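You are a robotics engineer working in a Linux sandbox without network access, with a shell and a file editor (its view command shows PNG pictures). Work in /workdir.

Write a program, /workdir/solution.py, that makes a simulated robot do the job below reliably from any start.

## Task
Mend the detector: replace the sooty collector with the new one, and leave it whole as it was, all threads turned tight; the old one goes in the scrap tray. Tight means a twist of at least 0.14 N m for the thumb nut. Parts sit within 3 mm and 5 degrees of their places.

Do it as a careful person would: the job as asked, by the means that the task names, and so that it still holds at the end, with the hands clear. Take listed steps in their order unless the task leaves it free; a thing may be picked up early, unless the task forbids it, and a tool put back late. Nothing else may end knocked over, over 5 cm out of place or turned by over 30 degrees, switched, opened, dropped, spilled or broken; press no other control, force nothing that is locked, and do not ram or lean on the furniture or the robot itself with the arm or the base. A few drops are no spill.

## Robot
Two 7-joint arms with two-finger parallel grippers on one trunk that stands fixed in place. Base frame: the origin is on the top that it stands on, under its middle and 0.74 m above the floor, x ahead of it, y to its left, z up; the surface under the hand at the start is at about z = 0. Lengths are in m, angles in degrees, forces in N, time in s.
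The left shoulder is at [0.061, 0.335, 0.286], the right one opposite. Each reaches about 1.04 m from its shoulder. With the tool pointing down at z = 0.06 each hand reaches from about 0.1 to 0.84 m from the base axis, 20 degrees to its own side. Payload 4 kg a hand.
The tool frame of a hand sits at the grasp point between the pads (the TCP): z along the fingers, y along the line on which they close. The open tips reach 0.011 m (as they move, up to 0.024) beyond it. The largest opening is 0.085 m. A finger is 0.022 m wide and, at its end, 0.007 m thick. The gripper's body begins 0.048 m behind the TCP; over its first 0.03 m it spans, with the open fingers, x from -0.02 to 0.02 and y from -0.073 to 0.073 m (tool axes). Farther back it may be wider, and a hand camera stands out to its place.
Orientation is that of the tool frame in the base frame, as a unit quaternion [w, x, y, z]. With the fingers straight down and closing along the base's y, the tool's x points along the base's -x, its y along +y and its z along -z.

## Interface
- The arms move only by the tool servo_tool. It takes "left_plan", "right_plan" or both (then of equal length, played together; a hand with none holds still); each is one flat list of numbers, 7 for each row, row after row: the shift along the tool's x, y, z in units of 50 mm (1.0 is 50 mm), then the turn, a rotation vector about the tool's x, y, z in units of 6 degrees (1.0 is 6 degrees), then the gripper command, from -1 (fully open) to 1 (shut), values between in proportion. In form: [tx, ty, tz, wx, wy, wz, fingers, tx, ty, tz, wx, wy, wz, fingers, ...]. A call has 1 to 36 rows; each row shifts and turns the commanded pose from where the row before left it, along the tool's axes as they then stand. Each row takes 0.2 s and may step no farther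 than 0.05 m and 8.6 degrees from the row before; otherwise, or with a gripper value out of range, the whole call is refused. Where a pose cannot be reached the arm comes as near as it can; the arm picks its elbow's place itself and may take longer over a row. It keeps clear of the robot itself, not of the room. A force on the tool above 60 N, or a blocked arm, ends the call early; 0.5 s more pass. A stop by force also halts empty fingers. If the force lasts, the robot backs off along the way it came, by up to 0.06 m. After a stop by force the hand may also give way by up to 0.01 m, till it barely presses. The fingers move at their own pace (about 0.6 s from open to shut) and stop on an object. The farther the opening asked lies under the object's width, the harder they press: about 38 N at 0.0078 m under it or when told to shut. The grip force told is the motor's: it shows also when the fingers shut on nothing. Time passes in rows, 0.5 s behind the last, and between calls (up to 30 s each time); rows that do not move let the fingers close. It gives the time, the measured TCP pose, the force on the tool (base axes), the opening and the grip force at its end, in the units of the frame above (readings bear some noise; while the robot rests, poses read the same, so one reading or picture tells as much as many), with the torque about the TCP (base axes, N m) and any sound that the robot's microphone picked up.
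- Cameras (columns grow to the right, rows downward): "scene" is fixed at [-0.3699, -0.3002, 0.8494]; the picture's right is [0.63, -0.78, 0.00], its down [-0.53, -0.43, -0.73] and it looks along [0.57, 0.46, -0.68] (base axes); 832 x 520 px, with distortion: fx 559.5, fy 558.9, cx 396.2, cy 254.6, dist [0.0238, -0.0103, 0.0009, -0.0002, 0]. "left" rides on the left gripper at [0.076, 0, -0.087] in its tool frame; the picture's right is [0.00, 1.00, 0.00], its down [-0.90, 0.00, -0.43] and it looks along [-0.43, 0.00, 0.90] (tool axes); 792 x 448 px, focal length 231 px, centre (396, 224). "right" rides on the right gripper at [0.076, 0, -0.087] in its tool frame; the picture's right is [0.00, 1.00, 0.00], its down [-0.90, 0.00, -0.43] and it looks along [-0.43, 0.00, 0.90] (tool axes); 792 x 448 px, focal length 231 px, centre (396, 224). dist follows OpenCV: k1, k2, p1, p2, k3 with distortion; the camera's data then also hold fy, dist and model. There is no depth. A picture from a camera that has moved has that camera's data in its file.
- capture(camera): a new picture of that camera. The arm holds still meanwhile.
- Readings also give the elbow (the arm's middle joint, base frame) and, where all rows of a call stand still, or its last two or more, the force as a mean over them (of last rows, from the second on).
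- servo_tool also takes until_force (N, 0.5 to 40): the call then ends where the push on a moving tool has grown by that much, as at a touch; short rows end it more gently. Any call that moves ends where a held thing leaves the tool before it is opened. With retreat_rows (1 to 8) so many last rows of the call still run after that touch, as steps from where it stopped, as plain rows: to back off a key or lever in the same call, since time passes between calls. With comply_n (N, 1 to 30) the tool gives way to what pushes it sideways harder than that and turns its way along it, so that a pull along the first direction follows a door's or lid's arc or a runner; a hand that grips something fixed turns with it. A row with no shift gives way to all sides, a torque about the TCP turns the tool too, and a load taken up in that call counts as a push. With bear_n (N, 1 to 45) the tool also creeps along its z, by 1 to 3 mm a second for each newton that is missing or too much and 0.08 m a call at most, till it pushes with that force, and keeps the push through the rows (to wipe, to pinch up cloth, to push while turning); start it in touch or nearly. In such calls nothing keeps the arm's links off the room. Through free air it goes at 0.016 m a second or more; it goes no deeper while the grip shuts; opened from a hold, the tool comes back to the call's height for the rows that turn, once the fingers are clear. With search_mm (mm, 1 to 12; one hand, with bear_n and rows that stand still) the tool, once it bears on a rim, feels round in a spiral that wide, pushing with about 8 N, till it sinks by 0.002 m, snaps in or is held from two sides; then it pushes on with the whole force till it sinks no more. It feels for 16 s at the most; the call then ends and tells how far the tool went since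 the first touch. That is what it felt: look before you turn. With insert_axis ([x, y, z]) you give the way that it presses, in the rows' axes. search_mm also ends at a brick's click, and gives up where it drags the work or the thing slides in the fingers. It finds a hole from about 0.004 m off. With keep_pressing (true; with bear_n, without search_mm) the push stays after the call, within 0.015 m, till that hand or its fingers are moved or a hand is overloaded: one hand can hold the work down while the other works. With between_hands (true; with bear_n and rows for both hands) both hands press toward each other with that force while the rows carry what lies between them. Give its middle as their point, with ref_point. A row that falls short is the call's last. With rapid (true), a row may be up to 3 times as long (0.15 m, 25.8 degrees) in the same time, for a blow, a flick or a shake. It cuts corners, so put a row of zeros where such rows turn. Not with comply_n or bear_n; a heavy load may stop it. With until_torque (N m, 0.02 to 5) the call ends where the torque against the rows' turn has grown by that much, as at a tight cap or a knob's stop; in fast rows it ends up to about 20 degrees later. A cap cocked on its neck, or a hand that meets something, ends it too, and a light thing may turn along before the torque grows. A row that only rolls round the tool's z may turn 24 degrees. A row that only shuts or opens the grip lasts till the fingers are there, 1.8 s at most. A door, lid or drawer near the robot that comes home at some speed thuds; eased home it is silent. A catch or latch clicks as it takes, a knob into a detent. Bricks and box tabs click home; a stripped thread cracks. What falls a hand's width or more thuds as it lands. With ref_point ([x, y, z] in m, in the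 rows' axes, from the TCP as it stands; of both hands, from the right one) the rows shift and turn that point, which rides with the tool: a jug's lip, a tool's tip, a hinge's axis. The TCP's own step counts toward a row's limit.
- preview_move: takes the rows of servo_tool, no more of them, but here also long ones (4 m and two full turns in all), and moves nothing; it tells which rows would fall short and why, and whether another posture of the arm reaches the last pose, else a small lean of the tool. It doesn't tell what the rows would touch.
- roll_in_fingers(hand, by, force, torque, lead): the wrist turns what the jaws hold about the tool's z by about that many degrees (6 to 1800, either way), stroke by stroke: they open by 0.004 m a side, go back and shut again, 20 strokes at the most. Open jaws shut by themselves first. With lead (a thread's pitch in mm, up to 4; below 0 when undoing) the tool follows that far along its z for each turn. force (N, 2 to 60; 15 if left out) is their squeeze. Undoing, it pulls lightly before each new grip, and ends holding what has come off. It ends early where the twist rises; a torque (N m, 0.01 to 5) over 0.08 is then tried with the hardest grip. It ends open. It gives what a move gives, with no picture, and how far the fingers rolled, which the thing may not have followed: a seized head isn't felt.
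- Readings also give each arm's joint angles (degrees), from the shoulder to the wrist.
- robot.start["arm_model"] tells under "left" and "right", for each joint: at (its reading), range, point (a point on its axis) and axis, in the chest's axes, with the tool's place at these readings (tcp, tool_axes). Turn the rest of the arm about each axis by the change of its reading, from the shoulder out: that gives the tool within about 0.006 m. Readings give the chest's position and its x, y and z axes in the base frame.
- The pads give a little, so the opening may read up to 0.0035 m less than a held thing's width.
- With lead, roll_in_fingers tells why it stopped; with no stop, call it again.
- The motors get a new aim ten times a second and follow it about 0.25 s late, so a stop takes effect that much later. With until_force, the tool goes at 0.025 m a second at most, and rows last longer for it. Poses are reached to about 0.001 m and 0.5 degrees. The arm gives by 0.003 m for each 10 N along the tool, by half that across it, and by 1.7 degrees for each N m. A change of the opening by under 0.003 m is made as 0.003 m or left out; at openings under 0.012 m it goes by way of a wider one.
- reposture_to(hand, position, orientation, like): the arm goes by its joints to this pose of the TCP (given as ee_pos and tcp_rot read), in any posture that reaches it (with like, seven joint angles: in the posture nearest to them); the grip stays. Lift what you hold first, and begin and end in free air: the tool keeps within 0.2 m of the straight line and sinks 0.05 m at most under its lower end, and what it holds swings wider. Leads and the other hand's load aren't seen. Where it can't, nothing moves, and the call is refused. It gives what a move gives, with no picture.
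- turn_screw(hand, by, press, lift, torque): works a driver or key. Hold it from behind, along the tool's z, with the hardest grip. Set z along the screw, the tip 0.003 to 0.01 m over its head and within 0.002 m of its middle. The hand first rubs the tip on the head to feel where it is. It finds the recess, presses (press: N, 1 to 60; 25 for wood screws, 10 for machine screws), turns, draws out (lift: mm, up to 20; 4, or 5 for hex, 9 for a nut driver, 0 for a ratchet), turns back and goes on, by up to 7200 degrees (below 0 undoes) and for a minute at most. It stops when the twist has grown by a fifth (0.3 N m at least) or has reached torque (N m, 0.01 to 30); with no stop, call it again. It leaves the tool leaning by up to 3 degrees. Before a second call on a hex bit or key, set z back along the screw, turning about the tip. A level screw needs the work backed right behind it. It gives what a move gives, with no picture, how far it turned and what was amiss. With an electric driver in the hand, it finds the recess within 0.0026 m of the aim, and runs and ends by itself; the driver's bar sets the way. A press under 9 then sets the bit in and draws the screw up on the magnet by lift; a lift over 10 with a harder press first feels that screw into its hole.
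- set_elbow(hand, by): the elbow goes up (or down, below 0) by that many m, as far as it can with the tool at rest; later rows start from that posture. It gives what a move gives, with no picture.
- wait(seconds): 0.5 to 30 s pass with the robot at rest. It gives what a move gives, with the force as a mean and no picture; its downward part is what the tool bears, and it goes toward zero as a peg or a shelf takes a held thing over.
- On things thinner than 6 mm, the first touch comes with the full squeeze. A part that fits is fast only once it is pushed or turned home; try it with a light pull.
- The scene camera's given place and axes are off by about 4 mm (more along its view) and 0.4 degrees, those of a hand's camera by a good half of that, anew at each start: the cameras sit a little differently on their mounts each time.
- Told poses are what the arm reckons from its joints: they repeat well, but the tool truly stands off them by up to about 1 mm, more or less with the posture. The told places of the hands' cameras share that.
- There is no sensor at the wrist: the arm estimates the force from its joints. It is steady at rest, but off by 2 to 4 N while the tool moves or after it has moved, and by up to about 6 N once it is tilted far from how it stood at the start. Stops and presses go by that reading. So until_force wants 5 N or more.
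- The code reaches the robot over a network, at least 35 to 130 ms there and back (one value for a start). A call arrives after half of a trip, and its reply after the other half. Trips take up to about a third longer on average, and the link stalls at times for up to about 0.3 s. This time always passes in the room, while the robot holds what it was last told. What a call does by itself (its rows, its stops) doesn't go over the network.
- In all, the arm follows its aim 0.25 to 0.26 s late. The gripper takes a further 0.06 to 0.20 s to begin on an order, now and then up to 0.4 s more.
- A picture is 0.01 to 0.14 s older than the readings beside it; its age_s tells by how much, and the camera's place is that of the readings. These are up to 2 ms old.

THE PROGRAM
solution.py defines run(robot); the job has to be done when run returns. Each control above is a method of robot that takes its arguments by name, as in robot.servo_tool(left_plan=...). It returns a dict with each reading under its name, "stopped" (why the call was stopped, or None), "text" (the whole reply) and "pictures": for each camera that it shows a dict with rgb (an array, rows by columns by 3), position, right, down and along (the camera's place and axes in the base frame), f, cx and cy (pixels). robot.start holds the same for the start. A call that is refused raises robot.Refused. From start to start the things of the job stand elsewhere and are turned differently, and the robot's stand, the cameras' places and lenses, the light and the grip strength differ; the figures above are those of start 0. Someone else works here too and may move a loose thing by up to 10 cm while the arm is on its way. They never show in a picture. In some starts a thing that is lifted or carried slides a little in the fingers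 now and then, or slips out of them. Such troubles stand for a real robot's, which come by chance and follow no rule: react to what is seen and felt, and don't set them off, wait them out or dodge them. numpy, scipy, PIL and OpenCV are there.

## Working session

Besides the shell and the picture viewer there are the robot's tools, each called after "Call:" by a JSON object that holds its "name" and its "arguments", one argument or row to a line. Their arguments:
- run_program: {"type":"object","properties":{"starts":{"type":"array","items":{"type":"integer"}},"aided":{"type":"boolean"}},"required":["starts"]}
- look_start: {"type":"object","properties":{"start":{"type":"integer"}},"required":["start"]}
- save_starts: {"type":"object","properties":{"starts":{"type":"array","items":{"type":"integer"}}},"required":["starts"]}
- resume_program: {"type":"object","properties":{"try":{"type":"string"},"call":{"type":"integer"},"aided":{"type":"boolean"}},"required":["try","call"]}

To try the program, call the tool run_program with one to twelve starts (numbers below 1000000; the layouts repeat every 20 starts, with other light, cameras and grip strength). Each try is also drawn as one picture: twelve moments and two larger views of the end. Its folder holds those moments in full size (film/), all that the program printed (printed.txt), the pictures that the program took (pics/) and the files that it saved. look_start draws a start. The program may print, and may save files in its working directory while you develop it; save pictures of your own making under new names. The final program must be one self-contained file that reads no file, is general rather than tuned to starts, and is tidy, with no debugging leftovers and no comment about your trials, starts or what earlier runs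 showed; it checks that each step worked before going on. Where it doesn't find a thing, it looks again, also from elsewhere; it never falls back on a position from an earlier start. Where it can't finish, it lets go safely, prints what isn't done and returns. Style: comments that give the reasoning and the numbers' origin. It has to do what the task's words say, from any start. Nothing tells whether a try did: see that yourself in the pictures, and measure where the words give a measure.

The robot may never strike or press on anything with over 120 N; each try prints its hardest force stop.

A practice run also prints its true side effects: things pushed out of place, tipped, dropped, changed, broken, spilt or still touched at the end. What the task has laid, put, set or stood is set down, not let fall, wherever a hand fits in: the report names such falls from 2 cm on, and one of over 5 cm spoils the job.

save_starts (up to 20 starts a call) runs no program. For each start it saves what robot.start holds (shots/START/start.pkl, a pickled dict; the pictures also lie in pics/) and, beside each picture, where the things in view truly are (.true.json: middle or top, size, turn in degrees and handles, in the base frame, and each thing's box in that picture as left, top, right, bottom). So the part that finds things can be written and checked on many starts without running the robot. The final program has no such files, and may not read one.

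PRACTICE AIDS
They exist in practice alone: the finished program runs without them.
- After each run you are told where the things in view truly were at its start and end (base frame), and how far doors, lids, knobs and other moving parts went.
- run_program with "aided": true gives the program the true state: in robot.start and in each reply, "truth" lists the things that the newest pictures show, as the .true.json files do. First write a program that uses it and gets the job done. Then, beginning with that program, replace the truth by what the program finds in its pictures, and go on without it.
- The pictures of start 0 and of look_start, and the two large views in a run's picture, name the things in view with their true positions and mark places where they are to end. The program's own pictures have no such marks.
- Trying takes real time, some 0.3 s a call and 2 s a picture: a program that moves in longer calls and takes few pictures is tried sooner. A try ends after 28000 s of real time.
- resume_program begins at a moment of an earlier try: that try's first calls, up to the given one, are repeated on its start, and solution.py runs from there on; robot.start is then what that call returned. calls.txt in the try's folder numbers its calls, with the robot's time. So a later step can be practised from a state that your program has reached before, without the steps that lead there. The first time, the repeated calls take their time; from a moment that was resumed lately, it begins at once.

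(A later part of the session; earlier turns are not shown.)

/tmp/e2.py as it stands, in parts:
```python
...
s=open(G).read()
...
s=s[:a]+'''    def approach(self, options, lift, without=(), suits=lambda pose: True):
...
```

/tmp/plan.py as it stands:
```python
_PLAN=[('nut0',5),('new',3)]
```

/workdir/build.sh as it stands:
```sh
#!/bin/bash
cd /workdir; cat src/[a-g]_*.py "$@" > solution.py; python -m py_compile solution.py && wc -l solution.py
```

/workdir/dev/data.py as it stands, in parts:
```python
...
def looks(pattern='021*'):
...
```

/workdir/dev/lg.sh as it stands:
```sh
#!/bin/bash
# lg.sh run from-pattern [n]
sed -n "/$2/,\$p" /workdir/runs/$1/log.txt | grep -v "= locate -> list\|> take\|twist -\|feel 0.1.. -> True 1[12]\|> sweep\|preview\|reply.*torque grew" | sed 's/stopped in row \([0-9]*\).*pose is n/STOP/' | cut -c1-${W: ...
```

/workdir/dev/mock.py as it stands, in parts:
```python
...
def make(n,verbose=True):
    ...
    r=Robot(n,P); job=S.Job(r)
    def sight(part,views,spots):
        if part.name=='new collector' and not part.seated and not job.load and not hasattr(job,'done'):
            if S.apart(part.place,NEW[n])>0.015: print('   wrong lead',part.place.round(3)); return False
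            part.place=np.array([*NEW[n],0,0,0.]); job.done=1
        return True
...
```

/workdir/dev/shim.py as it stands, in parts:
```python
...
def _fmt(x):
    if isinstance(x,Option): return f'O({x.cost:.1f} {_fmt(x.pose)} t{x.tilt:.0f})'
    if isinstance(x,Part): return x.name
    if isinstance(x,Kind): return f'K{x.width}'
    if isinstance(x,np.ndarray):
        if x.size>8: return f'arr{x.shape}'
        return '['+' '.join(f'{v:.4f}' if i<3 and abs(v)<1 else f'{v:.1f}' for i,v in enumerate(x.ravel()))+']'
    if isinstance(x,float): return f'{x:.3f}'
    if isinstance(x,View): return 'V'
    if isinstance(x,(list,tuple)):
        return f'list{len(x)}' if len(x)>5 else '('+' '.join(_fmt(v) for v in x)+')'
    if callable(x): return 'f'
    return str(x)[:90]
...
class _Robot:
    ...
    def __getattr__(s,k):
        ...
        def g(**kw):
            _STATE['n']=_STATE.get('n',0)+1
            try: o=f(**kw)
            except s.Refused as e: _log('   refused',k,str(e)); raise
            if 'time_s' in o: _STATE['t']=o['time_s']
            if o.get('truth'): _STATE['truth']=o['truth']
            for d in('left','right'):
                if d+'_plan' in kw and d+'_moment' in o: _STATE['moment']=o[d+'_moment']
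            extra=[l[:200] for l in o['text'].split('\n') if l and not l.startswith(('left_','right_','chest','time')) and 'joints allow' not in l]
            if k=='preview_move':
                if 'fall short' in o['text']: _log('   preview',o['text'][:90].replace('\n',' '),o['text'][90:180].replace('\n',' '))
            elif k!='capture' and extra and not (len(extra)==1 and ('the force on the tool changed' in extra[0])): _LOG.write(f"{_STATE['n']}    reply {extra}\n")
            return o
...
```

View /tmp/dead0.png

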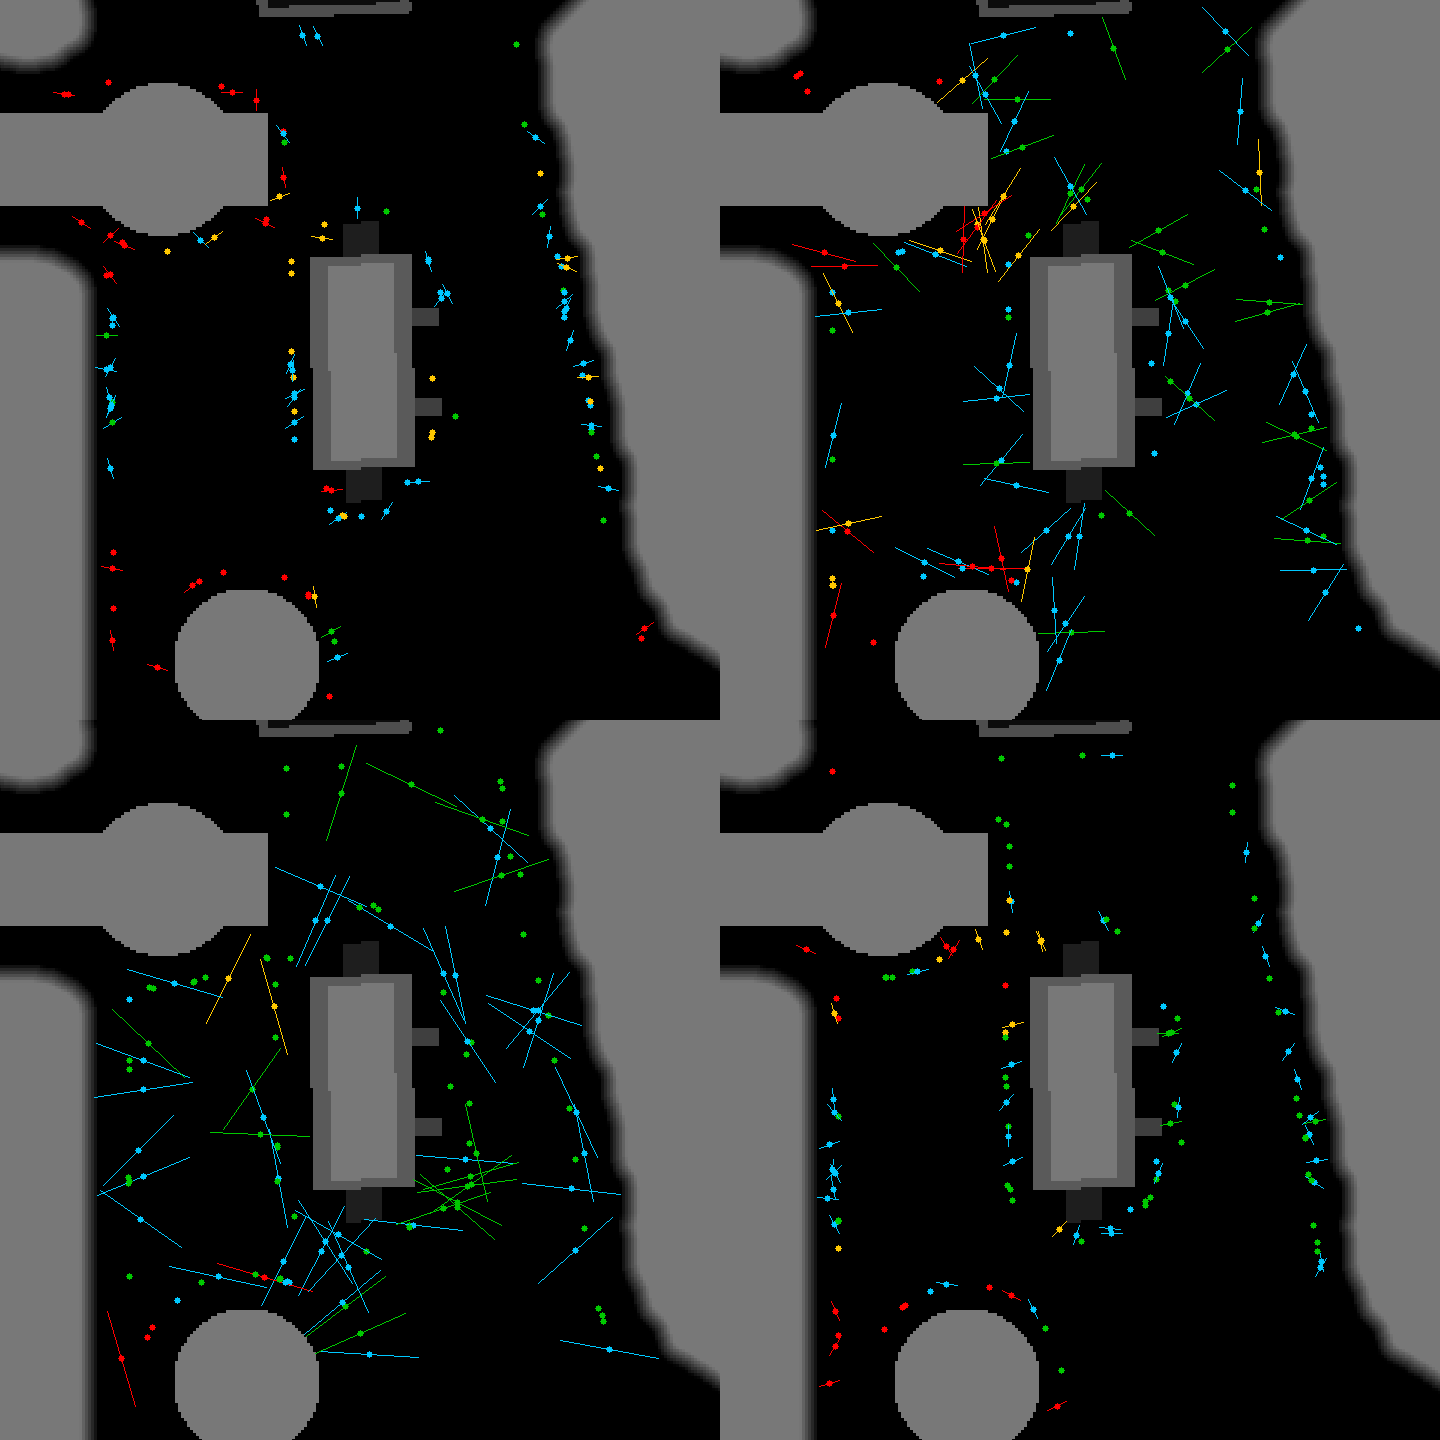

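```bash
cd /workdir; sed -i 's/def sight(part,views,spots):/def sight(part,views,spots,*a):/' dev/mock.py; (python dev/mock.py 0 1 2 3 4 5 6 7 8 > /tmp/m1.txt 2>&1 & python dev/mock.py 9 10 11 12 13 14 15 18 19 > /tmp/m2.txt 2>&1; wait); cat /tmp/m1.txt /tmp/m2.txt | cut -c1-330 | sed "s/'//g"
```

```text
0 OK sim 289s previews 39 bad 0 cpu 44 [(first t, 0.05, 0.14), (second , 0.24, 0.24), (clamp p, 0.23, 0.32), (chimney, 0.24, 0.14), (insulat, 0.21, -0.02), (sooty c, 0.12, -0.16)]
1 OK sim 296s previews 41 bad 0 cpu 49 [(first t, 0.13, 0.2), (second , 0.19, -0.04), (clamp p, 0.16, -0.1), (chimney, 0.15, 0.03), (insulat, 0.16, 0.16), (sooty c, 0.02, -0.16)]
2 OK sim 290s previews 39 bad 0 cpu 46 [(first t, 0.05, 0.14), (second , 0.07, 0.2), (clamp p, 0.26, -0.15), (chimney, 0.13, -0.05), (insulat, 0.0, 0.19), (sooty c, 0.12, -0.14)]
3 OK sim 298s previews 39 bad 0 cpu 53 [(first t, 0.05, 0.16), (second , 0.23, 0.27), (clamp p, 0.16, -0.04), (chimney, 0.03, 0.09), (insulat, 0.18, 0.32), (sooty c, 0.12, -0.16)]
4 OK sim 295s previews 39 bad 0 cpu 50 [(first t, 0.05, 0.14), (second , 0.24, 0.24), (clamp p, 0.24, 0.32), (chimney, 0.26, 0.08), (insulat, 0.23, 0.16), (sooty c, 0.18, -0.04)]
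5 OK sim 309s previews 76 bad 26 cpu 60 [(first t, 0.27, 0.09), (second , 0.21, 0.22), (clamp p, 0.29, 0.22), (chimney, 0.03, 0.11), (insulat, 0.24, 0.04), (sooty c, 0.18, -0.06), (new col, 0.23, 0.14)]
6 OK sim 334s previews 41 bad 0 cpu 52 [(first t, 0.05, 0.17), (second , 0.03, 0.09), (clamp p, 0.32, -0.31), (chimney, 0.16, -0.05), (insulat, 0.0, 0.2), (sooty c, 0.12, -0.16), (new col, -0.01, 0.14)]
7 OK sim 306s previews 39 bad 0 cpu 47 [(first t, 0.05, 0.14), (second , 0.23, 0.27), (clamp p, 0.18, -0.04), (chimney, 0.18, 0.32), (insulat, 0.0, 0.17), (sooty c, 0.12, -0.16)]
8 OK sim 283s previews 39 bad 0 cpu 49 [(first t, 0.27, 0.14), (second , 0.05, 0.16), (clamp p, 0.24, 0.03), (chimney, 0.21, 0.32), (insulat, 0.05, 0.09), (sooty c, 0.12, -0.16)]
9 OK sim 293s previews 39 bad 0 cpu 47 [(first t, 0.05, 0.14), (second , 0.27, 0.14), (clamp p, 0.24, 0.27), (chimney, 0.26, 0.06), (insulat, 0.23, -0.04), (sooty c, 0.12, -0.16)]
10 OK sim 310s previews 41 bad 0 cpu 52 [(first t, 0.05, 0.17), (second , 0.23, 0.28), (clamp p, 0.24, 0.14), (chimney, 0.05, 0.09), (insulat, 0.0, 0.2), (sooty c, 0.18, -0.02), (new col, 0.0, 0.14)]
11 OK sim 292s previews 39 bad 0 cpu 47 [(first t, 0.05, 0.14), (second , 0.27, 0.19), (clamp p, 0.23, -0.02), (chimney, 0.23, 0.25), (insulat, 0.0, 0.19), (sooty c, 0.12, -0.16)]
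12 OK sim 312s previews 41 bad 0 cpu 59 [(first t, 0.05, 0.14), (second , 0.27, 0.14), (clamp p, 0.24, 0.25), (chimney, 0.26, 0.06), (insulat, 0.0, 0.19), (sooty c, 0.17, -0.06), (new col, 0.32, 0.2)]
13 OK sim 280s previews 39 bad 0 cpu 55 [(first t, 0.26, 0.11), (second , 0.21, 0.22), (clamp p, 0.27, -0.02), (chimney, 0.03, 0.12), (insulat, 0.26, 0.17), (sooty c, 0.14, -0.08)]
14 OK sim 302s previews 39 bad 0 cpu 51 [(first t, 0.05, 0.14), (second , 0.19, -0.02), (clamp p, 0.24, -0.13), (chimney, 0.0, 0.19), (insulat, 0.13, -0.05), (sooty c, 0.12, -0.16)]
15 OK sim 307s previews 46 bad 4 cpu 49 [(first t, 0.16, 0.17), (second , 0.19, 0.24), (clamp p, 0.15, -0.07), (chimney, 0.21, 0.32), (insulat, 0.11, 0.2), (sooty c, 0.02, -0.16)]
18 OK sim 311s previews 41 bad 0 cpu 51 [(first t, 0.24, 0.24), (second , 0.03, 0.17), (clamp p, 0.23, -0.0), (chimney, 0.24, 0.12), (insulat, 0.19, 0.28), (sooty c, 0.11, -0.14), (new col, 0.13, -0.02)]
19 OK sim 292s previews 39 bad 0 cpu 44 [(first t, 0.16, -0.13), (second , 0.15, -0.05), (clamp p, 0.21, -0.02), (chimney, 0.21, -0.2), (insulat, 0.18, -0.26), (sooty c, 0.08, 0.16)]
```

```bash
cd /workdir; echo "_PLAN=[('nut0',4),('nut1',0),('plate',3),('chimney',3),('ring',3),('old',2),('new',2)]" > /tmp/plan.py; sed -i "s/def _fmt(x):\n    if isinstance(x,Option)/XX/; s/t{x.tilt:.0f})'/t{x.tilt:.0f} g{x.gap*1000:.0f}{\" ROUGH\" if x.rough else \"\"})'/" dev/shim.py; ./build.sh dev/shim.py dev/drop.py /tmp/plan.py
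```

```text
1788 solution.py
```

Call:
{"name": "run_program", "arguments": {
  "starts": [0,8,12,15],
  "aided": true
}}

```text
start 0: the program ran to its end; ended at 2453 s after 1502 calls; force stops 0; side effects: none; picture: runs/031_start0/film.png
truly, at the start (base frame, m): new collector middle [0.115, 0.047, 0.022], turned -99.0 degrees; detector chimney middle [0.138, 0.135, 0.083], turned -90.0 degrees; clamp plate middle [0.138, 0.135, 0.085], turned -90.0 degrees; thumb nut middle [0.138, 0.185, 0.097], turned -90.0 degrees; thumb nut middle [0.138, 0.085, 0.097], turned -90.0 degrees; scrap tray top [0.118, -0.165, 0.004], turned -90.0 degrees; leaflet middle [0.392, 0.1, 0.133], turned -102.0 degrees; scrap tray middle [0.118, -0.165, 0.013], turned -90.0 degrees
truly, at the end (base frame, m): insulator ring middle [0.138, 0.135, 0.049], turned -91.0 degrees; new collector middle [0.241, 0.141, 0.022], turned -169.0 degrees; insulator ring middle [0.225, 0.246, 0.007], turned -112.0 degrees; detector chimney middle [0.155, 0.181, 0.096], turned -164.0 degrees; clamp plate middle [0.078, 0.141, 0.005], turned 93.0 degrees; thumb nut middle [0.035, 0.149, 0.009], turned 55.0 degrees; thumb nut middle [0.051, 0.047, 0.007], turned -53.0 degrees; sooty collector middle [0.146, -0.036, 0.022], turned -120.0 degrees; scrap tray top [0.118, -0.165, 0.004], turned -90.0 degrees; leaflet middle [0.392, 0.1, 0.133], turned -102.0 degrees; scrap tray middle [0.118, -0.165, 0.013], turned -90.0 degrees
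DROPFAIL first thumb nut found no clear way to the first thumb nut
DROPFAIL clamp plate found no clear way to the clamp plate
DROPFAIL chimney could not find the chimney
DROPFAIL sooty collector the arm was stopped on its way: stopped in row 4 (right hand): the arm was blocked (upper arm on something outside); the commanded pose is now the measured one
DROPFAIL new collector could not keep hold of the new collector
The collector is replaced, both nuts are tight and the old collector is in the tray.

start 8: the program ran to its end; ended at 1970 s after 1117 calls; force stops 0; side effects: fid nut1 on the floor; fid sooty was dropped, not set down; picture: runs/031_start8/film.png
truly, at the start (base frame, m): new collector middle [0.231, 0.239, 0.022], turned 154.0 degrees; detector chimney middle [0.138, 0.135, 0.083], turned -90.0 degrees; clamp plate middle [0.138, 0.135, 0.085], turned -90.0 degrees; thumb nut middle [0.138, 0.185, 0.097], turned -90.0 degrees; thumb nut middle [0.138, 0.085, 0.097], turned -90.0 degrees; scrap tray top [0.118, -0.165, 0.004], turned -90.0 degrees; leaflet middle [0.442, 0.056, 0.133], turned -105.0 degrees
truly, at the end (base frame, m): insulator ring middle [0.138, 0.135, 0.049], turned -90.0 degrees; new collector middle [0.184, 0.138, 0.023], turned 34.0 degrees; insulator ring middle [0.051, 0.156, 0.007], turned -93.0 degrees; detector chimney middle [0.029, 0.213, 0.022], turned -93.0 degrees; clamp plate middle [0.226, 0.15, 0.005], turned -106.0 degrees; thumb nut middle [0.265, 0.137, 0.007], turned -32.0 degrees; sooty collector middle [0.206, 0.184, 0.016], turned -175.0 degrees; scrap tray top [0.118, -0.165, 0.004], turned -90.0 degrees; leaflet middle [0.443, 0.054, 0.133], turned -105.0 degrees; scrap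 tray middle [0.118, -0.165, 0.013], turned -90.0 degrees
DROPFAIL first thumb nut could not find the first thumb nut
DROPFAIL clamp plate found no clear way to the clamp plate
DROPFAIL clamp plate found no clear way to the clamp plate
DROPFAIL clamp plate found no clear way to the clamp plate
DROPFAIL chimney could not find the chimney
DROPFAIL sooty collector could not find the sooty collector
DROPFAIL new collector could not find the new collector
The collector is replaced, both nuts are tight and the old collector is in the tray.

start 12: the program ran to its end; ended at 2424 s after 1415 calls; force stops 0; side effects: none; picture: runs/031_start12/film.png
truly, at the start (base frame, m): new collector middle [0.066, 0.241, 0.022], turned -53.0 degrees; detector chimney middle [0.138, 0.135, 0.083], turned -90.0 degrees; clamp plate middle [0.138, 0.135, 0.085], turned -90.0 degrees; thumb nut middle [0.138, 0.185, 0.097], turned -90.0 degrees; thumb nut middle [0.138, 0.085, 0.097], turned -90.0 degrees; scrap tray top [0.174, -0.056, 0.004], turned 145.0 degrees; leaflet middle [0.464, 0.118, 0.133], turned -101.0 degrees; scrap tray middle [0.174, -0.056, 0.013], turned 145.0 degrees
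truly, at the end (base frame, m): insulator ring middle [0.138, 0.135, 0.049], turned -90.0 degrees; new collector middle [0.018, 0.188, 0.022], turned -121.0 degrees; insulator ring middle [0.307, 0.204, 0.007], turned 155.0 degrees; detector chimney middle [0.258, 0.044, 0.033], turned -48.0 degrees; clamp plate middle [0.224, 0.177, 0.005], turned 99.0 degrees; thumb nut middle [0.051, 0.14, 0.007], turned -48.0 degrees; thumb nut middle [0.184, 0.185, 0.011], turned 174.0 degrees; sooty collector middle [0.306, 0.125, 0.022], turned -78.0 degrees; scrap tray top [0.174, -0.056, 0.004], turned 145.0 degrees; scrap tray middle [0.174, -0.056, 0.013], turned 145.0 degrees
DROPFAIL first thumb nut could not find the first thumb nut
DROPFAIL clamp plate found no clear way to the clamp plate
DROPFAIL clamp plate found no clear way to the clamp plate
DROPFAIL clamp plate found no clear way to the clamp plate
The collector is replaced, both nuts are tight and the old collector is in the tray.

start 15: the program ran to its end; ended at 2552 s after 1503 calls; force stops 0; side effects: fid sooty was dropped, not set down; picture: runs/031_start15/film.png
truly, at the start (base frame, m): new collector middle [0.162, 0.089, 0.022], turned 103.0 degrees; detector chimney middle [0.038, 0.135, 0.083], turned -90.0 degrees; clamp plate middle [0.038, 0.135, 0.085], turned -90.0 degrees; thumb nut middle [0.038, 0.185, 0.097], turned -90.0 degrees; thumb nut middle [0.038, 0.085, 0.097], turned -90.0 degrees; scrap tray top [0.018, -0.165, 0.004], turned -90.0 degrees; leaflet middle [0.346, 0.171, 0.133], turned -107.0 degrees
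truly, at the end (base frame, m): insulator ring middle [0.038, 0.135, 0.049], turned -89.0 degrees; new collector middle [0.146, 0.094, 0.016], turned -104.0 degrees; insulator ring middle [0.114, 0.09, 0.015], turned -118.0 degrees; detector chimney middle [0.146, -0.052, 0.033], turned -126.0 degrees; clamp plate middle [0.118, 0.089, 0.005], turned -97.0 degrees; thumb nut middle [0.078, -0.109, 0.011], turned -7.0 degrees; scrap tray top [0.017, -0.165, 0.004], turned -89.0 degrees; leaflet middle [0.348, 0.19, 0.133], turned -107.0 degrees
DROPFAIL first thumb nut could not find the first thumb nut
DROPFAIL clamp plate found no clear way to the clamp plate
DROPFAIL clamp plate found no clear way to the clamp plate
DROPFAIL clamp plate found no clear way to the clamp plate
DROPFAIL insulator ring could not find the insulator ring
DROPFAIL sooty collector could not find the sooty collector
DROPFAIL new collector could not find the new collector
The collector is replaced, both nuts are tight and the old collector is in the tray.
```

```bash
cd /workdir; for s in 0 8 12 15; do echo == $s; grep -a "DROPPED\|RECOVERED\|DROPFAIL\|ROUGH" -A1 runs/031_start$s/log.txt | grep -a "DROP\|RECOV\|^          T\|approach.*ROUGH" | sed 's/  */ /g' | awk '/^ T/{printf "%s",$0; next}{printf "\n%s",$0}' | grep -av RECOVERED | cut -c1-190; done
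```

```text
== 0

99 t=188 DROPPED first thumb nut [0.1950 0.0205 0.1410 0.0 0.0]
219 t=382 DROPPED first thumb nut [0.2188 0.0775 0.1419 -60.0 0.2]
263 t=454 DROPPED first thumb nut [0.1686 0.0007 0.1419 -119.9 0.5]
309 t=536 DROPPED first thumb nut [0.0225 0.1492 0.1407 0.2 0.3]
322 t=559 DROPFAIL found no clear way to the first thumb nut  T thumb[0.138, 0.185, 0.097]y-90.0t0 thumb[0.051, 0.047, 0.007]y-53.0t180
415 t=747 DROPPED clamp plate [0.2546 0.1734 0.1397 -29.8 0.4]
517 t=887 DROPPED clamp plate [0.0419 0.1264 0.1419 -90.2 -0.2]
530 t=906 DROPFAIL found no clear way to the clamp plate  T clamp[0.078, 0.14, 0.005]y93.0t0
546 t=936 DROPPED chimney [0.2358 0.1922 0.1726 -59.6 0.2]
590 t=1009 DROPPED chimney [0.1196 0.2188 0.1720 0.1 0.1]
691 t=1229 DROPFAIL could not find the chimney  T detec[0.123, 0.175, 0.096]y-73.0t47
714 t=1274 DROPPED insulator ring [0.0461 0.2107 0.1405 -150.3 0.2]
877 t=1511 DROPPED insulator ring [0.0391 0.1707 0.1410 -29.9 -0.2]
939 t=1600 DROPPED insulator ring [0.1830 0.0245 0.1420 -120.0 -0.3]
989 t=1673 DROPPED sooty collector [0.2394 0.1866 0.1538 -240.0 -0.3]
1072 t=1824 = approach -> O(1.7 [0.1921 0.2184 0.0273 -140.0 -12.0] t98 g64 ROUGH) 
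1127 t=1915 DROPFAIL the arm was stopped on its way: stopped in row 4 (right hand): the arm was blocked (upper  T sooty[0.242, -0.179, 0.011]y-6.0t98
1161 t=1967 DROPPED sooty collector [0.1247 0.2491 0.1574 -240.3 -33.0]
1208 t=2043 DROPPED new collector [0.0245 0.1265 0.1553 -240.4 -0.1]
1438 t=2334 DROPFAIL could not keep hold of the new collector  T new c[0.29, -0.228, 0.011]y-120.0t98
1454 t=2370 DROPPED new collector [0.0493 0.1618 0.1550 -209.7 -44.6]
== 8

99 t=186 DROPPED first thumb nut [0.0222 0.1682 0.1410 -29.5 0.1]
143 t=251 DROPPED first thumb nut [0.2414 0.0752 0.1409 -60.1 0.1]
187 t=312 DROPPED first thumb nut [0.1922 0.2433 0.1415 30.0 0.3]
289 t=474 DROPPED first thumb nut [0.1434 0.0377 0.1407 -90.0 -0.1]
345 t=575 DROPFAIL could not find the first thumb nut  T thumb[0.138, 0.185, 0.097]y-90.0t0 thumb[-0.57, -0.024, -0.729]y-3.0t90
458 t=787 DROPPED clamp plate [0.2585 0.1588 0.1398 -89.9 -0.3]
471 t=805 DROPFAIL found no clear way to the clamp plate  T clamp[0.226, 0.15, 0.005]y-106.0t0
474 t=816 DROPFAIL found no clear way to the clamp plate  T clamp[0.226, 0.15, 0.005]y-106.0t0
477 t=821 DROPFAIL found no clear way to the clamp plate  T clamp[0.226, 0.15, 0.005]y-106.0t0
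493 t=845 DROPPED chimney [0.1064 0.2092 0.1724 59.6 0.2]
583 t=1041 DROPFAIL could not find the chimney  T detec[0.032, 0.217, 0.022]y77.0t90
599 t=1078 DROPPED insulator ring [0.1663 0.0520 0.1414 -120.0 0.1]
661 t=1163 DROPPED insulator ring [0.1084 0.0451 0.1416 -90.2 -0.1]
724 t=1260 DROPPED insulator ring [0.0475 0.1925 0.1422 -149.7 -0.3]
767 t=1318 DROPPED sooty collector [0.0554 0.1420 0.1539 -0.3 -0.5]
812 t=1385 DROPPED sooty collector [0.2417 0.1563 0.1547 -0.0 0.6]
955 t=1638 DROPFAIL could not find the sooty collector  T sooty[0.206, 0.184, 0.016]y-175.0t116
975 t=1677 DROPPED new collector [0.2302 0.1297 0.1543 -30.0 0.1]
1113 t=1958 DROPFAIL could not find the new collector  T new c[0.184, 0.138, 0.023]y34.0t23
== 12

101 t=188 DROPPED first thumb nut [0.2168 0.0966 0.1411 -30.0 -0.3]
183 t=315 DROPPED first thumb nut [0.0497 0.2002 0.1413 -150.0 0.0]
271 t=458 DROPPED first thumb nut [0.2381 0.2176 0.1419 -90.2 -0.4]
315 t=524 DROPPED first thumb nut [0.1813 0.0577 0.1402 -239.8 -0.2]
383 t=660 = approach -> O(1.3 [0.1860 0.1852 0.0255 -180.0 0.0] t90 g32 ROUGH) 
392 t=673 = approach -> O(7.9 [0.1911 0.1887 0.0255 -150.0 0.0] t90 g41 ROUGH) 
462 t=810 = approach -> O(1.3 [0.1863 0.1852 0.0255 -180.0 0.0] t90 g32 ROUGH) 
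505 t=886 DROPFAIL could not find the first thumb nut  T thumb[0.138, 0.185, 0.097]y-90.0t0 thumb[0.185, 0.185, 0.011]y-173.0t90
598 t=1063 DROPPED clamp plate [0.2300 0.1915 0.1382 -29.8 0.1]
611 t=1081 DROPFAIL found no clear way to the clamp plate  T clamp[0.224, 0.178, 0.005]y99.0t0
614 t=1092 DROPFAIL found no clear way to the clamp plate  T clamp[0.224, 0.178, 0.005]y99.0t0
617 t=1096 DROPFAIL found no clear way to the clamp plate  T clamp[0.224, 0.178, 0.005]y99.0t0
633 t=1120 DROPPED chimney [0.2397 0.1766 0.1726 -149.7 -0.1]
697 t=1223 DROPPED chimney [0.2599 0.0679 0.1720 0.3 0.1]
778 t=1368 = approach -> O(1.2 [0.2480 0.1144 0.0360 -80.0 0.0] t90 g62 ROUGH) 
868 t=1521 DROPPED insulator ring [0.0994 0.0621 0.1410 -119.9 0.4]
979 t=1689 DROPPED insulator ring [0.2107 0.2185 0.1420 -179.9 -0.3]
1030 t=1774 = approach -> O(10.4 [0.2148 0.2523 0.0290 -75.0 12.0] t0 g37 ROUGH) 
1073 t=1837 DROPPED sooty collector [0.2268 0.1960 0.1537 0.1 -0.6]
1137 t=1928 DROPPED sooty collector [0.1418 0.2305 0.1544 -210.4 0.4]
1168 t=1984 = approach -> O(6.8 [0.1034 0.2632 0.0323 -240.0 -24.0] t98 g34 ROUGH) 
1258 t=2140 DROPPED new collector [0.1804 0.0548 0.1551 60.4 -11.8]
1273 t=2165 = approach -> O(1.9 [0.2656 0.0745 0.0510 -105.0 0.0] t180 g43 ROUGH) 
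1354 t=2304 DROPPED new collector [0.1453 0.0137 0.1523 -90.0 0.1]
== 15

161 t=249 DROPPED first thumb nut [0.1312 0.2322 0.1415 -209.9 0.1]
207 t=321 DROPPED first thumb nut [0.1466 0.1644 0.1406 -209.8 0.3]
270 t=413 DROPPED first thumb nut [0.1131 0.0842 0.1409 -209.8 -0.1]
350 t=568 DROPFAIL could not find the first thumb nut  T thumb[0.038, 0.185, 0.097]y-90.0t0 thumb[0.078, -0.109, 0.011]y-7.0t90
497 t=798 DROPPED clamp plate [0.1648 0.0843 0.1398 -90.2 -0.1]
510 t=816 DROPFAIL found no clear way to the clamp plate  T clamp[0.118, 0.089, 0.005]y-97.0t180
513 t=827 DROPFAIL found no clear way to the clamp plate  T clamp[0.118, 0.089, 0.005]y-97.0t180
516 t=831 DROPFAIL found no clear way to the clamp plate  T clamp[0.118, 0.089, 0.005]y-97.0t180
532 t=857 DROPPED chimney [0.1312 0.2139 0.1734 -150.5 -0.4]
662 t=1093 DROPPED chimney [0.1629 0.1769 0.1729 29.9 -0.2]
732 t=1202 DROPPED chimney [0.1297 0.0655 0.1736 -30.4 -0.4]
791 t=1298 DROPPED insulator ring [0.1120 0.0466 0.1405 90.0 -0.2]
916 t=1511 DROPFAIL could not find the insulator ring  T insul[0.038, 0.135, 0.049]y-90.0t0
932 t=1539 DROPPED sooty collector [0.1270 0.1362 0.1535 -60.1 0.1]
994 t=1626 DROPPED sooty collector [0.1327 0.0576 0.1525 -89.8 -0.0]
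1130 t=1879 DROPFAIL could not find the sooty collector  T sooty[0.087, 0.011, 0.013]y161.0t106
1135 t=1899 = approach -> O(8.9 [0.1845 0.0947 0.0279 -195.0 24.0] t98 g50 ROUGH) 
1193 t=2005 DROPPED new collector [0.1279 0.2181 0.1507 -90.0 56.3]
1224 t=2060 = approach -> O(4.3 [0.1033 0.2235 0.0273 -190.0 -12.0] t98 g64 ROUGH) 
1326 t=2221 DROPPED new collector [0.1144 0.1661 0.1530 -209.8 -0.1]
1341 t=2247 = approach -> O(2.8 [0.0836 -0.1110 0.0498 -180.0 -24.0] t0 g34 ROUGH) 
1499 t=2544 DROPFAIL could not find the new collector  T new c[0.146, 0.094, 0.016]y-104.0t114
```

```bash
cd /workdir; W=175 dev/lg.sh 031_start8 "DROPPED chimney" 75 | grep -v "= fit\|= locate\|approach" | head -50
```

```text
493 t=845   DROPPED chimney [0.1064 0.2092 0.1724 59.6 0.2]
493 t=845   > search chimney
493 t=845     = leads -> () 
497 t=850     = leads -> ((0.207 [-0.0001 0.2264 0.0220 340.0 90.0]) (0.215 [0.0469 0.2051 0.0000 0.0 0.0]) (0.181 [0.0392 0.1946 0.0220 80.0 90.0]) (0.112 [0.1259 0.1628 0.08
501 t=858     = leads -> ((0.227 [0.2397 0.1798 0.0220 180.0 90.0]) (0.224 [0.1677 0.1311 0.0320 340.0 90.0]) (0.215 [0.2070 0.0753 0.0320 80.0 90.0]) (0.205 [0.2717 0.1465 0.
505 t=866     = leads -> ((0.234 [0.1435 0.1331 0.0500 0.0 0.0]) (0.204 [0.1435 0.1371 0.0650 0.0 0.0]) (0.185 [0.1435 0.1391 0.0800 0.0 0.0]) (0.210 [0.2631 0.1337 0.0380 160
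509 t=875     = leads -> ((0.231 [0.2230 0.1318 0.0380 260.0 102.5]) (0.217 [0.1636 -0.1339 0.0320 180.0 102.5]) (0.246 [0.2194 0.1261 0.0100 0.0 0.0]) (0.202 [0.1684 0.1114 0
513 t=884     = leads -> ((0.203 [0.0283 0.1892 0.0660 0.0 180.0]) (0.195 [0.0900 -0.1733 0.0260 100.0 90.0]) (0.119 [0.0873 0.0932 0.0520 0.0 90.0]) (0.178 [0.0693 -0.1768 0.
517 t=893     = leads -> ((0.205 [0.1185 0.0841 0.0300 0.0 0.0]) (0.225 [0.2282 0.1906 0.0320 260.0 90.0]) (0.217 [0.0735 -0.2039 0.0260 0.0 90.0]) (0.212 [0.1369 -0.1082 0.03
521 t=903     = leads -> ((0.205 [0.2000 0.2118 0.0380 340.0 102.5]) (0.190 [0.2413 0.1115 0.0320 160.0 90.0]) (0.178 [0.2207 0.0971 0.0380 80.0 102.5]) (0.177 [0.1860 0.1678 
525 t=912     = leads -> ((0.188 [0.1791 -0.2142 0.0260 180.0 90.0]) (0.183 [0.1477 -0.1065 0.0320 260.0 102.5]) (0.169 [0.0991 -0.2542 0.0220 0.0 90.0]) (0.167 [0.1077 -0.106
529 t=922     = leads -> ((0.180 [0.0564 0.2097 0.0220 160.0 90.0]) (0.166 [0.0938 0.2887 0.0280 280.0 102.5]) (0.144 [0.0424 0.2262 0.0220 200.0 90.0]) (0.131 [0.0640 0.2082 
533 t=930     = leads -> ((0.162 [-0.0246 -0.3934 0.0220 280.0 90.0]) (0.155 [-0.0144 -0.5317 0.0280 80.0 102.5]) (0.151 [0.0169 -0.4524 0.0220 100.0 90.0]) (0.149 [-0.0318 -0
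533 t=930     > confirm chimney [0.2194 0.1261 0.0100 0.0 0.0]
541 t=946       = sight -> False chimney [0.2194 0.1261 0.0100 0.0 0.0] 
          T detec[0.032, 0.217, 0.022]y77.0t90 
541 t=946     < confirm -> (False (V V)) 
541 t=946     = leads -> list8 cpu6
541 t=946     > confirm chimney [0.1435 0.1331 0.0500 0.0 0.0]
549 t=964       = sight -> False chimney [0.1435 0.1331 0.0500 0.0 0.0] 
          T detec[0.032, 0.217, 0.022]y77.0t90 
549 t=964     < confirm -> (False (V V)) 
549 t=964     = leads -> list8 cpu8
549 t=964     > confirm chimney [0.2397 0.1798 0.0220 180.0 90.0]
557 t=984       = sight -> False chimney [0.2397 0.1798 0.0220 180.0 90.0] 
          T detec[0.032, 0.217, 0.022]y77.0t90 
557 t=984     < confirm -> (False (V V)) 
557 t=984     = leads -> list8 cpu5
557 t=984     > confirm chimney [-0.0040 0.2290 0.0280 340.0 102.5]
567 t=1003       = sight -> False chimney [-0.0040 0.2290 0.0280 340.0 102.5] 
          T detec[0.032, 0.217, 0.022]y77.0t90 cpu3
567 t=1003     < confirm -> (False (V V)) 
567 t=1003     = leads -> list8 cpu4
567 t=1003     > confirm chimney [0.2282 0.1906 0.0320 260.0 90.0]
```

```bash
cd /workdir; sed -n '/^1072 /,/^1128 /p' runs/031_start0/log.txt | grep -v "= locate -> list\|> take" | cut -c1-230 | tail -22
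```

```text
1109 t=1875       = locate -> ((0.453 [0.2760 -0.1853 0.0145 210.0 98.5])) 
1109 t=1875       = sight -> True sooty collector [0.2760 -0.1853 0.0145 210.0 98.5] 
          T sooty[0.257, -0.196, 0.011]y-65.0t98 
1109 t=1875     < confirm -> (True (V V)) 
1111 t=1879     = approach -> O(21.8 [0.2523 -0.1990 0.0265 -330.0 6.0] t-98 g44) 
1115 t=1884     = feel 0.027 -> False 26.400 
1115 t=1884     = reach_for -> (O(21.8 [0.2523 -0.1990 0.0265 -330.0 6.0] t-98 g44) False) sooty collector [0.2760 -0.1853 0.0145 210.0 98.5] cpu5
1117 t=1886     = grip -> None 16.000 [-0.0282 0.0000 0.0087] 104.443 -98.500 False 
1118 t=1888     = feel 0.060 -> False 60.900 
1118 t=1888   > park 0.000
1120 t=1892     = approach -> O(2.6 [0.2420 -0.1854 0.0261 -270.0 5.9] t0 g44) 
1121 t=1895     = feel 0.011 -> True 26.200 
1123 t=1898     = set_down [0.2420 -0.1854 0.0261 -270.0 5.9] -> None [0.2416 -0.1857 0.0762 -270.3 5.8] 
1127    reply ["right hand out of reach, approached as far as the arm can: row 4 (row 4: the arm would meet the robot's body; short by 0.032 m and 0.0 degrees)", 'the right upper arm leant on something, up to 45 N', 'hardest press
1127 t=1915     ! approach Failure the arm was stopped on its way: stopped in row 4 (right hand): the arm was blocked (upper 
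1127 t=1915     ! reach_for Failure the arm was stopped on its way: stopped in row 4 (right hand): the arm was blocked (upper 
1127 t=1915   ! take Failure the arm was stopped on its way: stopped in row 4 (right hand): the arm was blocked (upper 
1127 t=1915 ! carry Failure the arm was stopped on its way: stopped in row 4 (right hand): the arm was blocked (upper 
1127 t=1915 DROPFAIL the arm was stopped on its way: stopped in row 4 (right hand): the arm was blocked (upper  
          T sooty[0.242, -0.179, 0.011]y-6.0t98
1127 t=1915 > withdraw
1128    reply ['hardest press of base, trunk or arm so far: 42 N', 'stops so far: 1']
```

```bash
cd /workdir; grep -a "^1127    reply" runs/031_start0/log.txt; sed -n '1124,1130p' runs/031_start0/calls.txt | cut -c1-260; head -3 runs/031_start0/calls.txt | cut -c1-200; cat /tmp/l5.py; cat dev/data.py
```

```text
1127    reply ["right hand out of reach, approached as far as the arm can: row 4 (row 4: the arm would meet the robot's body; short by 0.032 m and 0.0 degrees)", 'the right upper arm leant on something, up to 45 N', 'hardest press of base, trunk or arm so far: 42 N', 'stops so far: 1', 'stopped in row 4 (right hand): the arm was blocked (upper arm on something outside); the commanded pose is now the measured one']
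1124 1899.1 s servo_tool
1125 1899.9 s preview_move
1126 1908.1 s servo_tool
1127 1915.2 s servo_tool
1128 1916.3 s servo_tool
1129 1917.7 s servo_tool
1130 1918.7 s servo_tool
1 6.4 s reposture_to
2 6.5 s preview_move
3 8.8 s servo_tool
import sys; sys.path.insert(0,'/workdir/dev')
from vis import *
run=sys.argv[1]; c=np.array(eval(sys.argv[2])); ns=eval(sys.argv[3]); kind=getattr(S,sys.argv[4]); ims=[]
for s in looks(run):
    if s['n'] in ns:
        v=view(s); im=np.clip(v.rgb*130,0,255).astype(np.uint8)[:,:,::-1].copy()
        cv2.circle(im,tuple(int(q) for q in v.project(c)),35,(0,255,0),1)
        res={t:S.best_places([v],kind,S.Patch(c,0.01,0.001).spots(0.0),[(y,t) for y in (np.arange(0,360,10.) if t%180 else [0.])])[0] for t in kind.tilts}
        print(s['n'],s['pose'].round(3),{t:(round(r[0],2),r[1][:4].round(3).tolist()) for t,r in res.items()})
        b=max(res.values(),key=lambda r:r[0]); im[:200,:200]=draw(v,kind,b[1]); ims.append(im[:330])
grid(ims,2)
import sys,pickle; sys.path.insert(0,'/workdir/dev')
from util import *
def sights(pattern='02*'):
    out=[]
    for f in sorted(glob.glob(f'/workdir/runs/{pattern}/sights.pkl')):
        run=os.path.basename(os.path.dirname(f)); js={}
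        for j in glob.glob(os.path.dirname(f)+'/pics/*.json'):
            if 'scene' in j or 'true' in j: continue
            js.setdefault(tuple(json.load(open(j))['position']),[]).append(j[:-5]+'.png')
        for s in pickle.load(open(f,'rb')):
            c=js.get(tuple(s['told']))
            if not c: continue
            s['file']=sorted(c)[0]; s['run']=run
            key={'sooty collector':'sooty collector','new collector':'new collector','chimney':'detector chimney','clamp plate':'clamp plate','insulator ring':'insulator ring'}.get(s['name'],'thumb nut')
            T=[t for t in (s['truth'] or []) if t['name']==key]
            h={'thumb nut':.014,'insulator ring':.014,'clamp plate':.01,'detector chimney':.066}.get(key,.044)
            T.sort(key=lambda t:np.linalg.norm(np.array(t['centre'])-(s['place'][:3]+[0,0,h/2])))
            s['T']=T[0] if T else None; s['key']=key; s['h']=h
            out.append(s)
    return out
def looks(pattern='021*'):
    out=[]
    for f in sorted(glob.glob(f'/workdir/runs/{pattern}/looks.pkl')):
        run=os.path.basename(os.path.dirname(f)); js={}
        for j in glob.glob(os.path.dirname(f)+'/pics/*.json'):
            if 'scene' in j or 'true' in j: continue
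            js.setdefault(tuple(json.load(open(j))['position']),[]).append(j[:-5]+'.png')
        for s in pickle.load(open(f,'rb')):
            c=js.get(tuple(s['told']))
            if not c: continue
            c=sorted(c,key=lambda f:abs(int(os.path.basename(f).split('_')[0])-s['n'])); s['file']=c[0]; s['run']=run; out.append(s)
    return out
```

```bash
cd /workdir; sed -n '/^1208 /,/^1438 /p' runs/031_start0/log.txt | grep -av "= locate\|> take\|= fit\|= leads" | cut -c1-170 | head -70
```

```text
1208    reply ['hardest press of base, trunk or arm so far: 42 N', 'stops so far: 1']
1208 t=2043   DROPPED new collector [0.0245 0.1265 0.1553 -240.4 -0.1]
1208 t=2043   > search new collector
1210    reply ['hardest press of base, trunk or arm so far: 42 N', 'stops so far: 1']
1210 t=2046     = approach -> O(0.0 [0.0028 0.1390 0.2200 -210.0 0.0] t0 g0) 
1211    reply ['hardest press of base, trunk or arm so far: 42 N', 'stops so far: 1']
1212 t=2047     > confirm new collector [0.0258 0.1152 0.0145 180.0 98.5]
1214    reply ['hardest press of base, trunk or arm so far: 42 N', 'stops so far: 1']
1214 t=2054       = approach -> O(0.0 [-0.0176 0.1277 0.0862 -210.0 0.0] t0 g0) 
1215    reply ['hardest press of base, trunk or arm so far: 42 N', 'stops so far: 1']
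1218    reply ['hardest press of base, trunk or arm so far: 42 N', 'stops so far: 1']
1218 t=2064       = approach -> O(0.0 [0.0290 0.1152 0.0862 0.0 0.0] t0 g0) 
1219    reply ['hardest press of base, trunk or arm so far: 42 N', 'stops so far: 1']
1220 t=2065       = sight -> True new collector [0.0268 0.1122 0.0145 180.0 98.5] 
          T new c[0.005, 0.116, 0.011]y-95.0t98 
1220 t=2065     < confirm -> (True (V V)) 
1221    reply ['hardest press of base, trunk or arm so far: 42 N', 'stops so far: 1']
1222 t=2068        preview right hand would fall short: row 6 (row 6: the arm would meet the robot's body; short by 0 .003 m and 4.0 degrees; another posture of the arm r
1223 t=2068        preview right hand would fall short: row 13 (row 13: the arm would meet the robot's body; short by  0.042 m and 0.0 degrees; another posture of the arm
1225    reply ['hardest press of base, trunk or arm so far: 42 N', 'stops so far: 1']
1225 t=2076     = approach -> O(21.3 [0.0012 0.1122 0.0273 -180.0 -12.0] t98 g44) 
1226    reply ['hardest press of base, trunk or arm so far: 42 N', 'stops so far: 1']
1227 t=2078     = sight -> True new collector [0.0268 0.1152 0.0145 180.0 98.5] 
          T new c[0.005, 0.116, 0.011]y-95.0t98 
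1228    reply ['hardest press of base, trunk or arm so far: 42 N', 'stops so far: 1']
1229    reply ['hardest press of base, trunk or arm so far: 42 N', 'stops so far: 1']
1229 t=2083     = feel 0.027 -> False 27.200 
1229 t=2083     = reach_for -> (O(21.3 [0.0012 0.1152 0.0273 -180.0 -12.0] t98 g44) False) new collector [0.0268 0.1152 0.0145 180.0 98.5] 
1230    reply ['hardest press of base, trunk or arm so far: 42 N', 'stops so far: 1']
1231    reply ['hardest press of base, trunk or arm so far: 42 N', 'stops so far: 1']
1231 t=2085     = grip -> None 16.000 [0.0274 0.0000 0.0071] -110.320 98.500 False 
1232    reply ['hardest press of base, trunk or arm so far: 42 N', 'stops so far: 1']
1232 t=2087     = feel 0.061 -> False 60.900 
1232 t=2087   > park 0.000
1234    reply ['hardest press of base, trunk or arm so far: 42 N', 'stops so far: 1']
1235    reply ['hardest press of base, trunk or arm so far: 42 N', 'stops so far: 1']
1235 t=2103     = approach -> O(3.2 [0.2869 -0.2262 0.0270 -210.0 -11.8] t0 g44) 
1236    reply ['hardest press of base, trunk or arm so far: 42 N', 'stops so far: 1', "stopped in row 12 (right hand): the force on the tool changed by as much as was ask
1236 t=2106     = feel 0.012 -> True 27.000 
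1237    reply ['hardest press of base, trunk or arm so far: 42 N', 'stops so far: 1']
1238    reply ['hardest press of base, trunk or arm so far: 42 N', 'stops so far: 1']
1238 t=2109     = set_down [0.2869 -0.2262 0.0270 -210.0 -11.8] -> None [0.2872 -0.2270 0.0774 -209.9 -11.9] 
1239    reply ['hardest press of base, trunk or arm so far: 42 N', 'stops so far: 1']
1240 t=2110        preview right hand would fall short: row 3, 4, 5, 6, 7, 8 (row 3: joint 4 at its end (1 is at the  shoulder); short by 0.006 m and 24.0 degrees; anothe
1242 t=2110        preview right hand would fall short: row 4, 5, 6, 7, 8 (row 4: the arm would meet the robot's body ; short by 0.012 m and 9.0 degrees; another posture 
1243 t=2110        preview right hand would fall short: row 3, 4, 5, 6, 7, 8, 9 (row 3: joint 4 at its end (1 is at t he shoulder); short by 0.022 m and 17.0 degrees; ano
1244 t=2110        preview right hand would fall short: row 3, 4, 5, 6, 7, 8 (row 3: joint 4 at its end (1 is at the  shoulder); short by 0.005 m and 20.0 degrees; anothe
1246    reply ['hardest press of base, trunk or arm so far: 42 N', 'stops so far: 1']
1246 t=2113     = approach -> O(21.1 [0.2853 -0.2259 0.0265 -209.9 -6.0] t98 g44) 
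1247    reply ['hardest press of base, trunk or arm so far: 42 N', 'stops so far: 1']
1248 t=2114     = sight -> True new collector [0.3091 -0.2396 0.0145 150.0 98.5] 
          T new c[0.289, -0.229, 0.011]y-121.0t98 
1249    reply ['hardest press of base, trunk or arm so far: 42 N', 'stops so far: 1']
1250    reply ['hardest press of base, trunk or arm so far: 42 N', 'stops so far: 1']
1250 t=2119     = feel 0.027 -> False 26.700 
1250 t=2119     = reach_for -> (O(21.1 [0.2853 -0.2258 0.0265 -210.0 -6.0] t98 g44) False) new collector [0.3091 -0.2396 0.0145 150.0 98.5] 
1251    reply ['hardest press of base, trunk or arm so far: 42 N', 'stops so far: 1']
1252    reply ['hardest press of base, trunk or arm so far: 42 N', 'stops so far: 1']
1252 t=2122     = grip -> None 16.000 [0.0292 0.0000 0.0093] -104.672 98.500 False 
1253    reply ['hardest press of base, trunk or arm so far: 42 N', 'stops so far: 1']
1253 t=2124     = feel 0.061 -> False 60.200 
1253 t=2124   > park 0.000
1255    reply ['hardest press of base, trunk or arm so far: 42 N', 'stops so far: 1']
1255 t=2127     = approach -> O(3.2 [0.2846 -0.2249 0.0269 -210.0 -6.2] t0 g44) 
1256    reply ['hardest press of base, trunk or arm so far: 42 N', 'stops so far: 1', "stopped in row 12 (right hand): the force on the tool changed by as much as was ask
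1256 t=2130     = feel 0.012 -> True 27.000 
1257    reply ['hardest press of base, trunk or arm so far: 42 N', 'stops so far: 1']
1258    reply ['hardest press of base, trunk or arm so far: 42 N', 'stops so far: 1']
1258 t=2132     = set_down [0.2846 -0.2249 0.0269 -210.0 -6.2] -> None [0.2842 -0.2247 0.0773 -210.1 -6.2] 
1259    reply ['hardest press of base, trunk or arm so far: 42 N', 'stops so far: 1']
```

```bash
cd /workdir; sed -i "s/if l and not l.startswith(('left_','right_','chest','time'))/if l and not l.startswith(('left_','right_','chest','time','hardest','stops so'))/" dev/shim.py; python - <<'E'
import sys; sys.path.insert(0,'/workdir/dev')
from data import *
print([(s['n'],s['pose'][:2].round(2).tolist()) for s in looks('031_start8') if 490<s['n']<590])
E
python /tmp/l5.py 031_start8 "[0.032,0.217,0.02]" "(497,513,563,567)" CHIMNEY
```

```text
[(497, [0.13, 0.21]), (501, [0.22, -0.0]), (505, [0.22, 0.16]), (509, [0.23, -0.16]), (513, [0.11, 0.12]), (517, [0.11, -0.12]), (521, [0.36, 0.16]), (525, [0.34, -0.18]), (529, [0.28, 0.3]), (533, [0.28, -0.41]), (537, [0.22, 0.1]), (541, [0.19, 0.13]), (545, [0.12, 0.13]), (549, [0.14, 0.11]), (553, [0.21, 0.15]), (557, [0.23, 0.18]), (561, [0.07, 0.19]), (567, [0.02, 0.21]), (571, [0.24, 0.18]), (575, [0.24, 0.15]), (579, [0.22, 0.11]), (583, [0.19, 0.1])]
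497 [0.132 0.209 0.22  0.344 0.115] {0.0: (0.17, [0.036, 0.207, 0.0, 0.0]), 90.0: (0.34, [-0.0, 0.223, 0.022, 350.0]), 102.5: (0.24, [-0.005, 0.215, 0.028, 350.0]), 180.0: (0.19, [0.042, 0.21, 0.066, 0.0])}
513 [ 0.106  0.121  0.22  -0.229 -0.   ] {0.0: (0.1, [0.037, 0.217, 0.0, 0.0]), 90.0: (0.33, [-0.001, 0.216, 0.022, 350.0]), 102.5: (0.26, [-0.001, 0.224, 0.028, 350.0]), 180.0: (0.09, [0.041, 0.209, 0.066, 0.0])}
567 [ 2.4000e-02  2.1500e-01  1.1300e-01  5.9637e+01 -1.4927e+01] {0.0: (0.11, [0.027, 0.208, 0.0, 0.0]), 90.0: (0.26, [-0.001, 0.222, 0.022, 350.0]), 102.5: (0.23, [0.058, 0.197, 0.028, 160.0]), 180.0: (0.14, [0.038, 0.213, 0.066, 0.0])}
```

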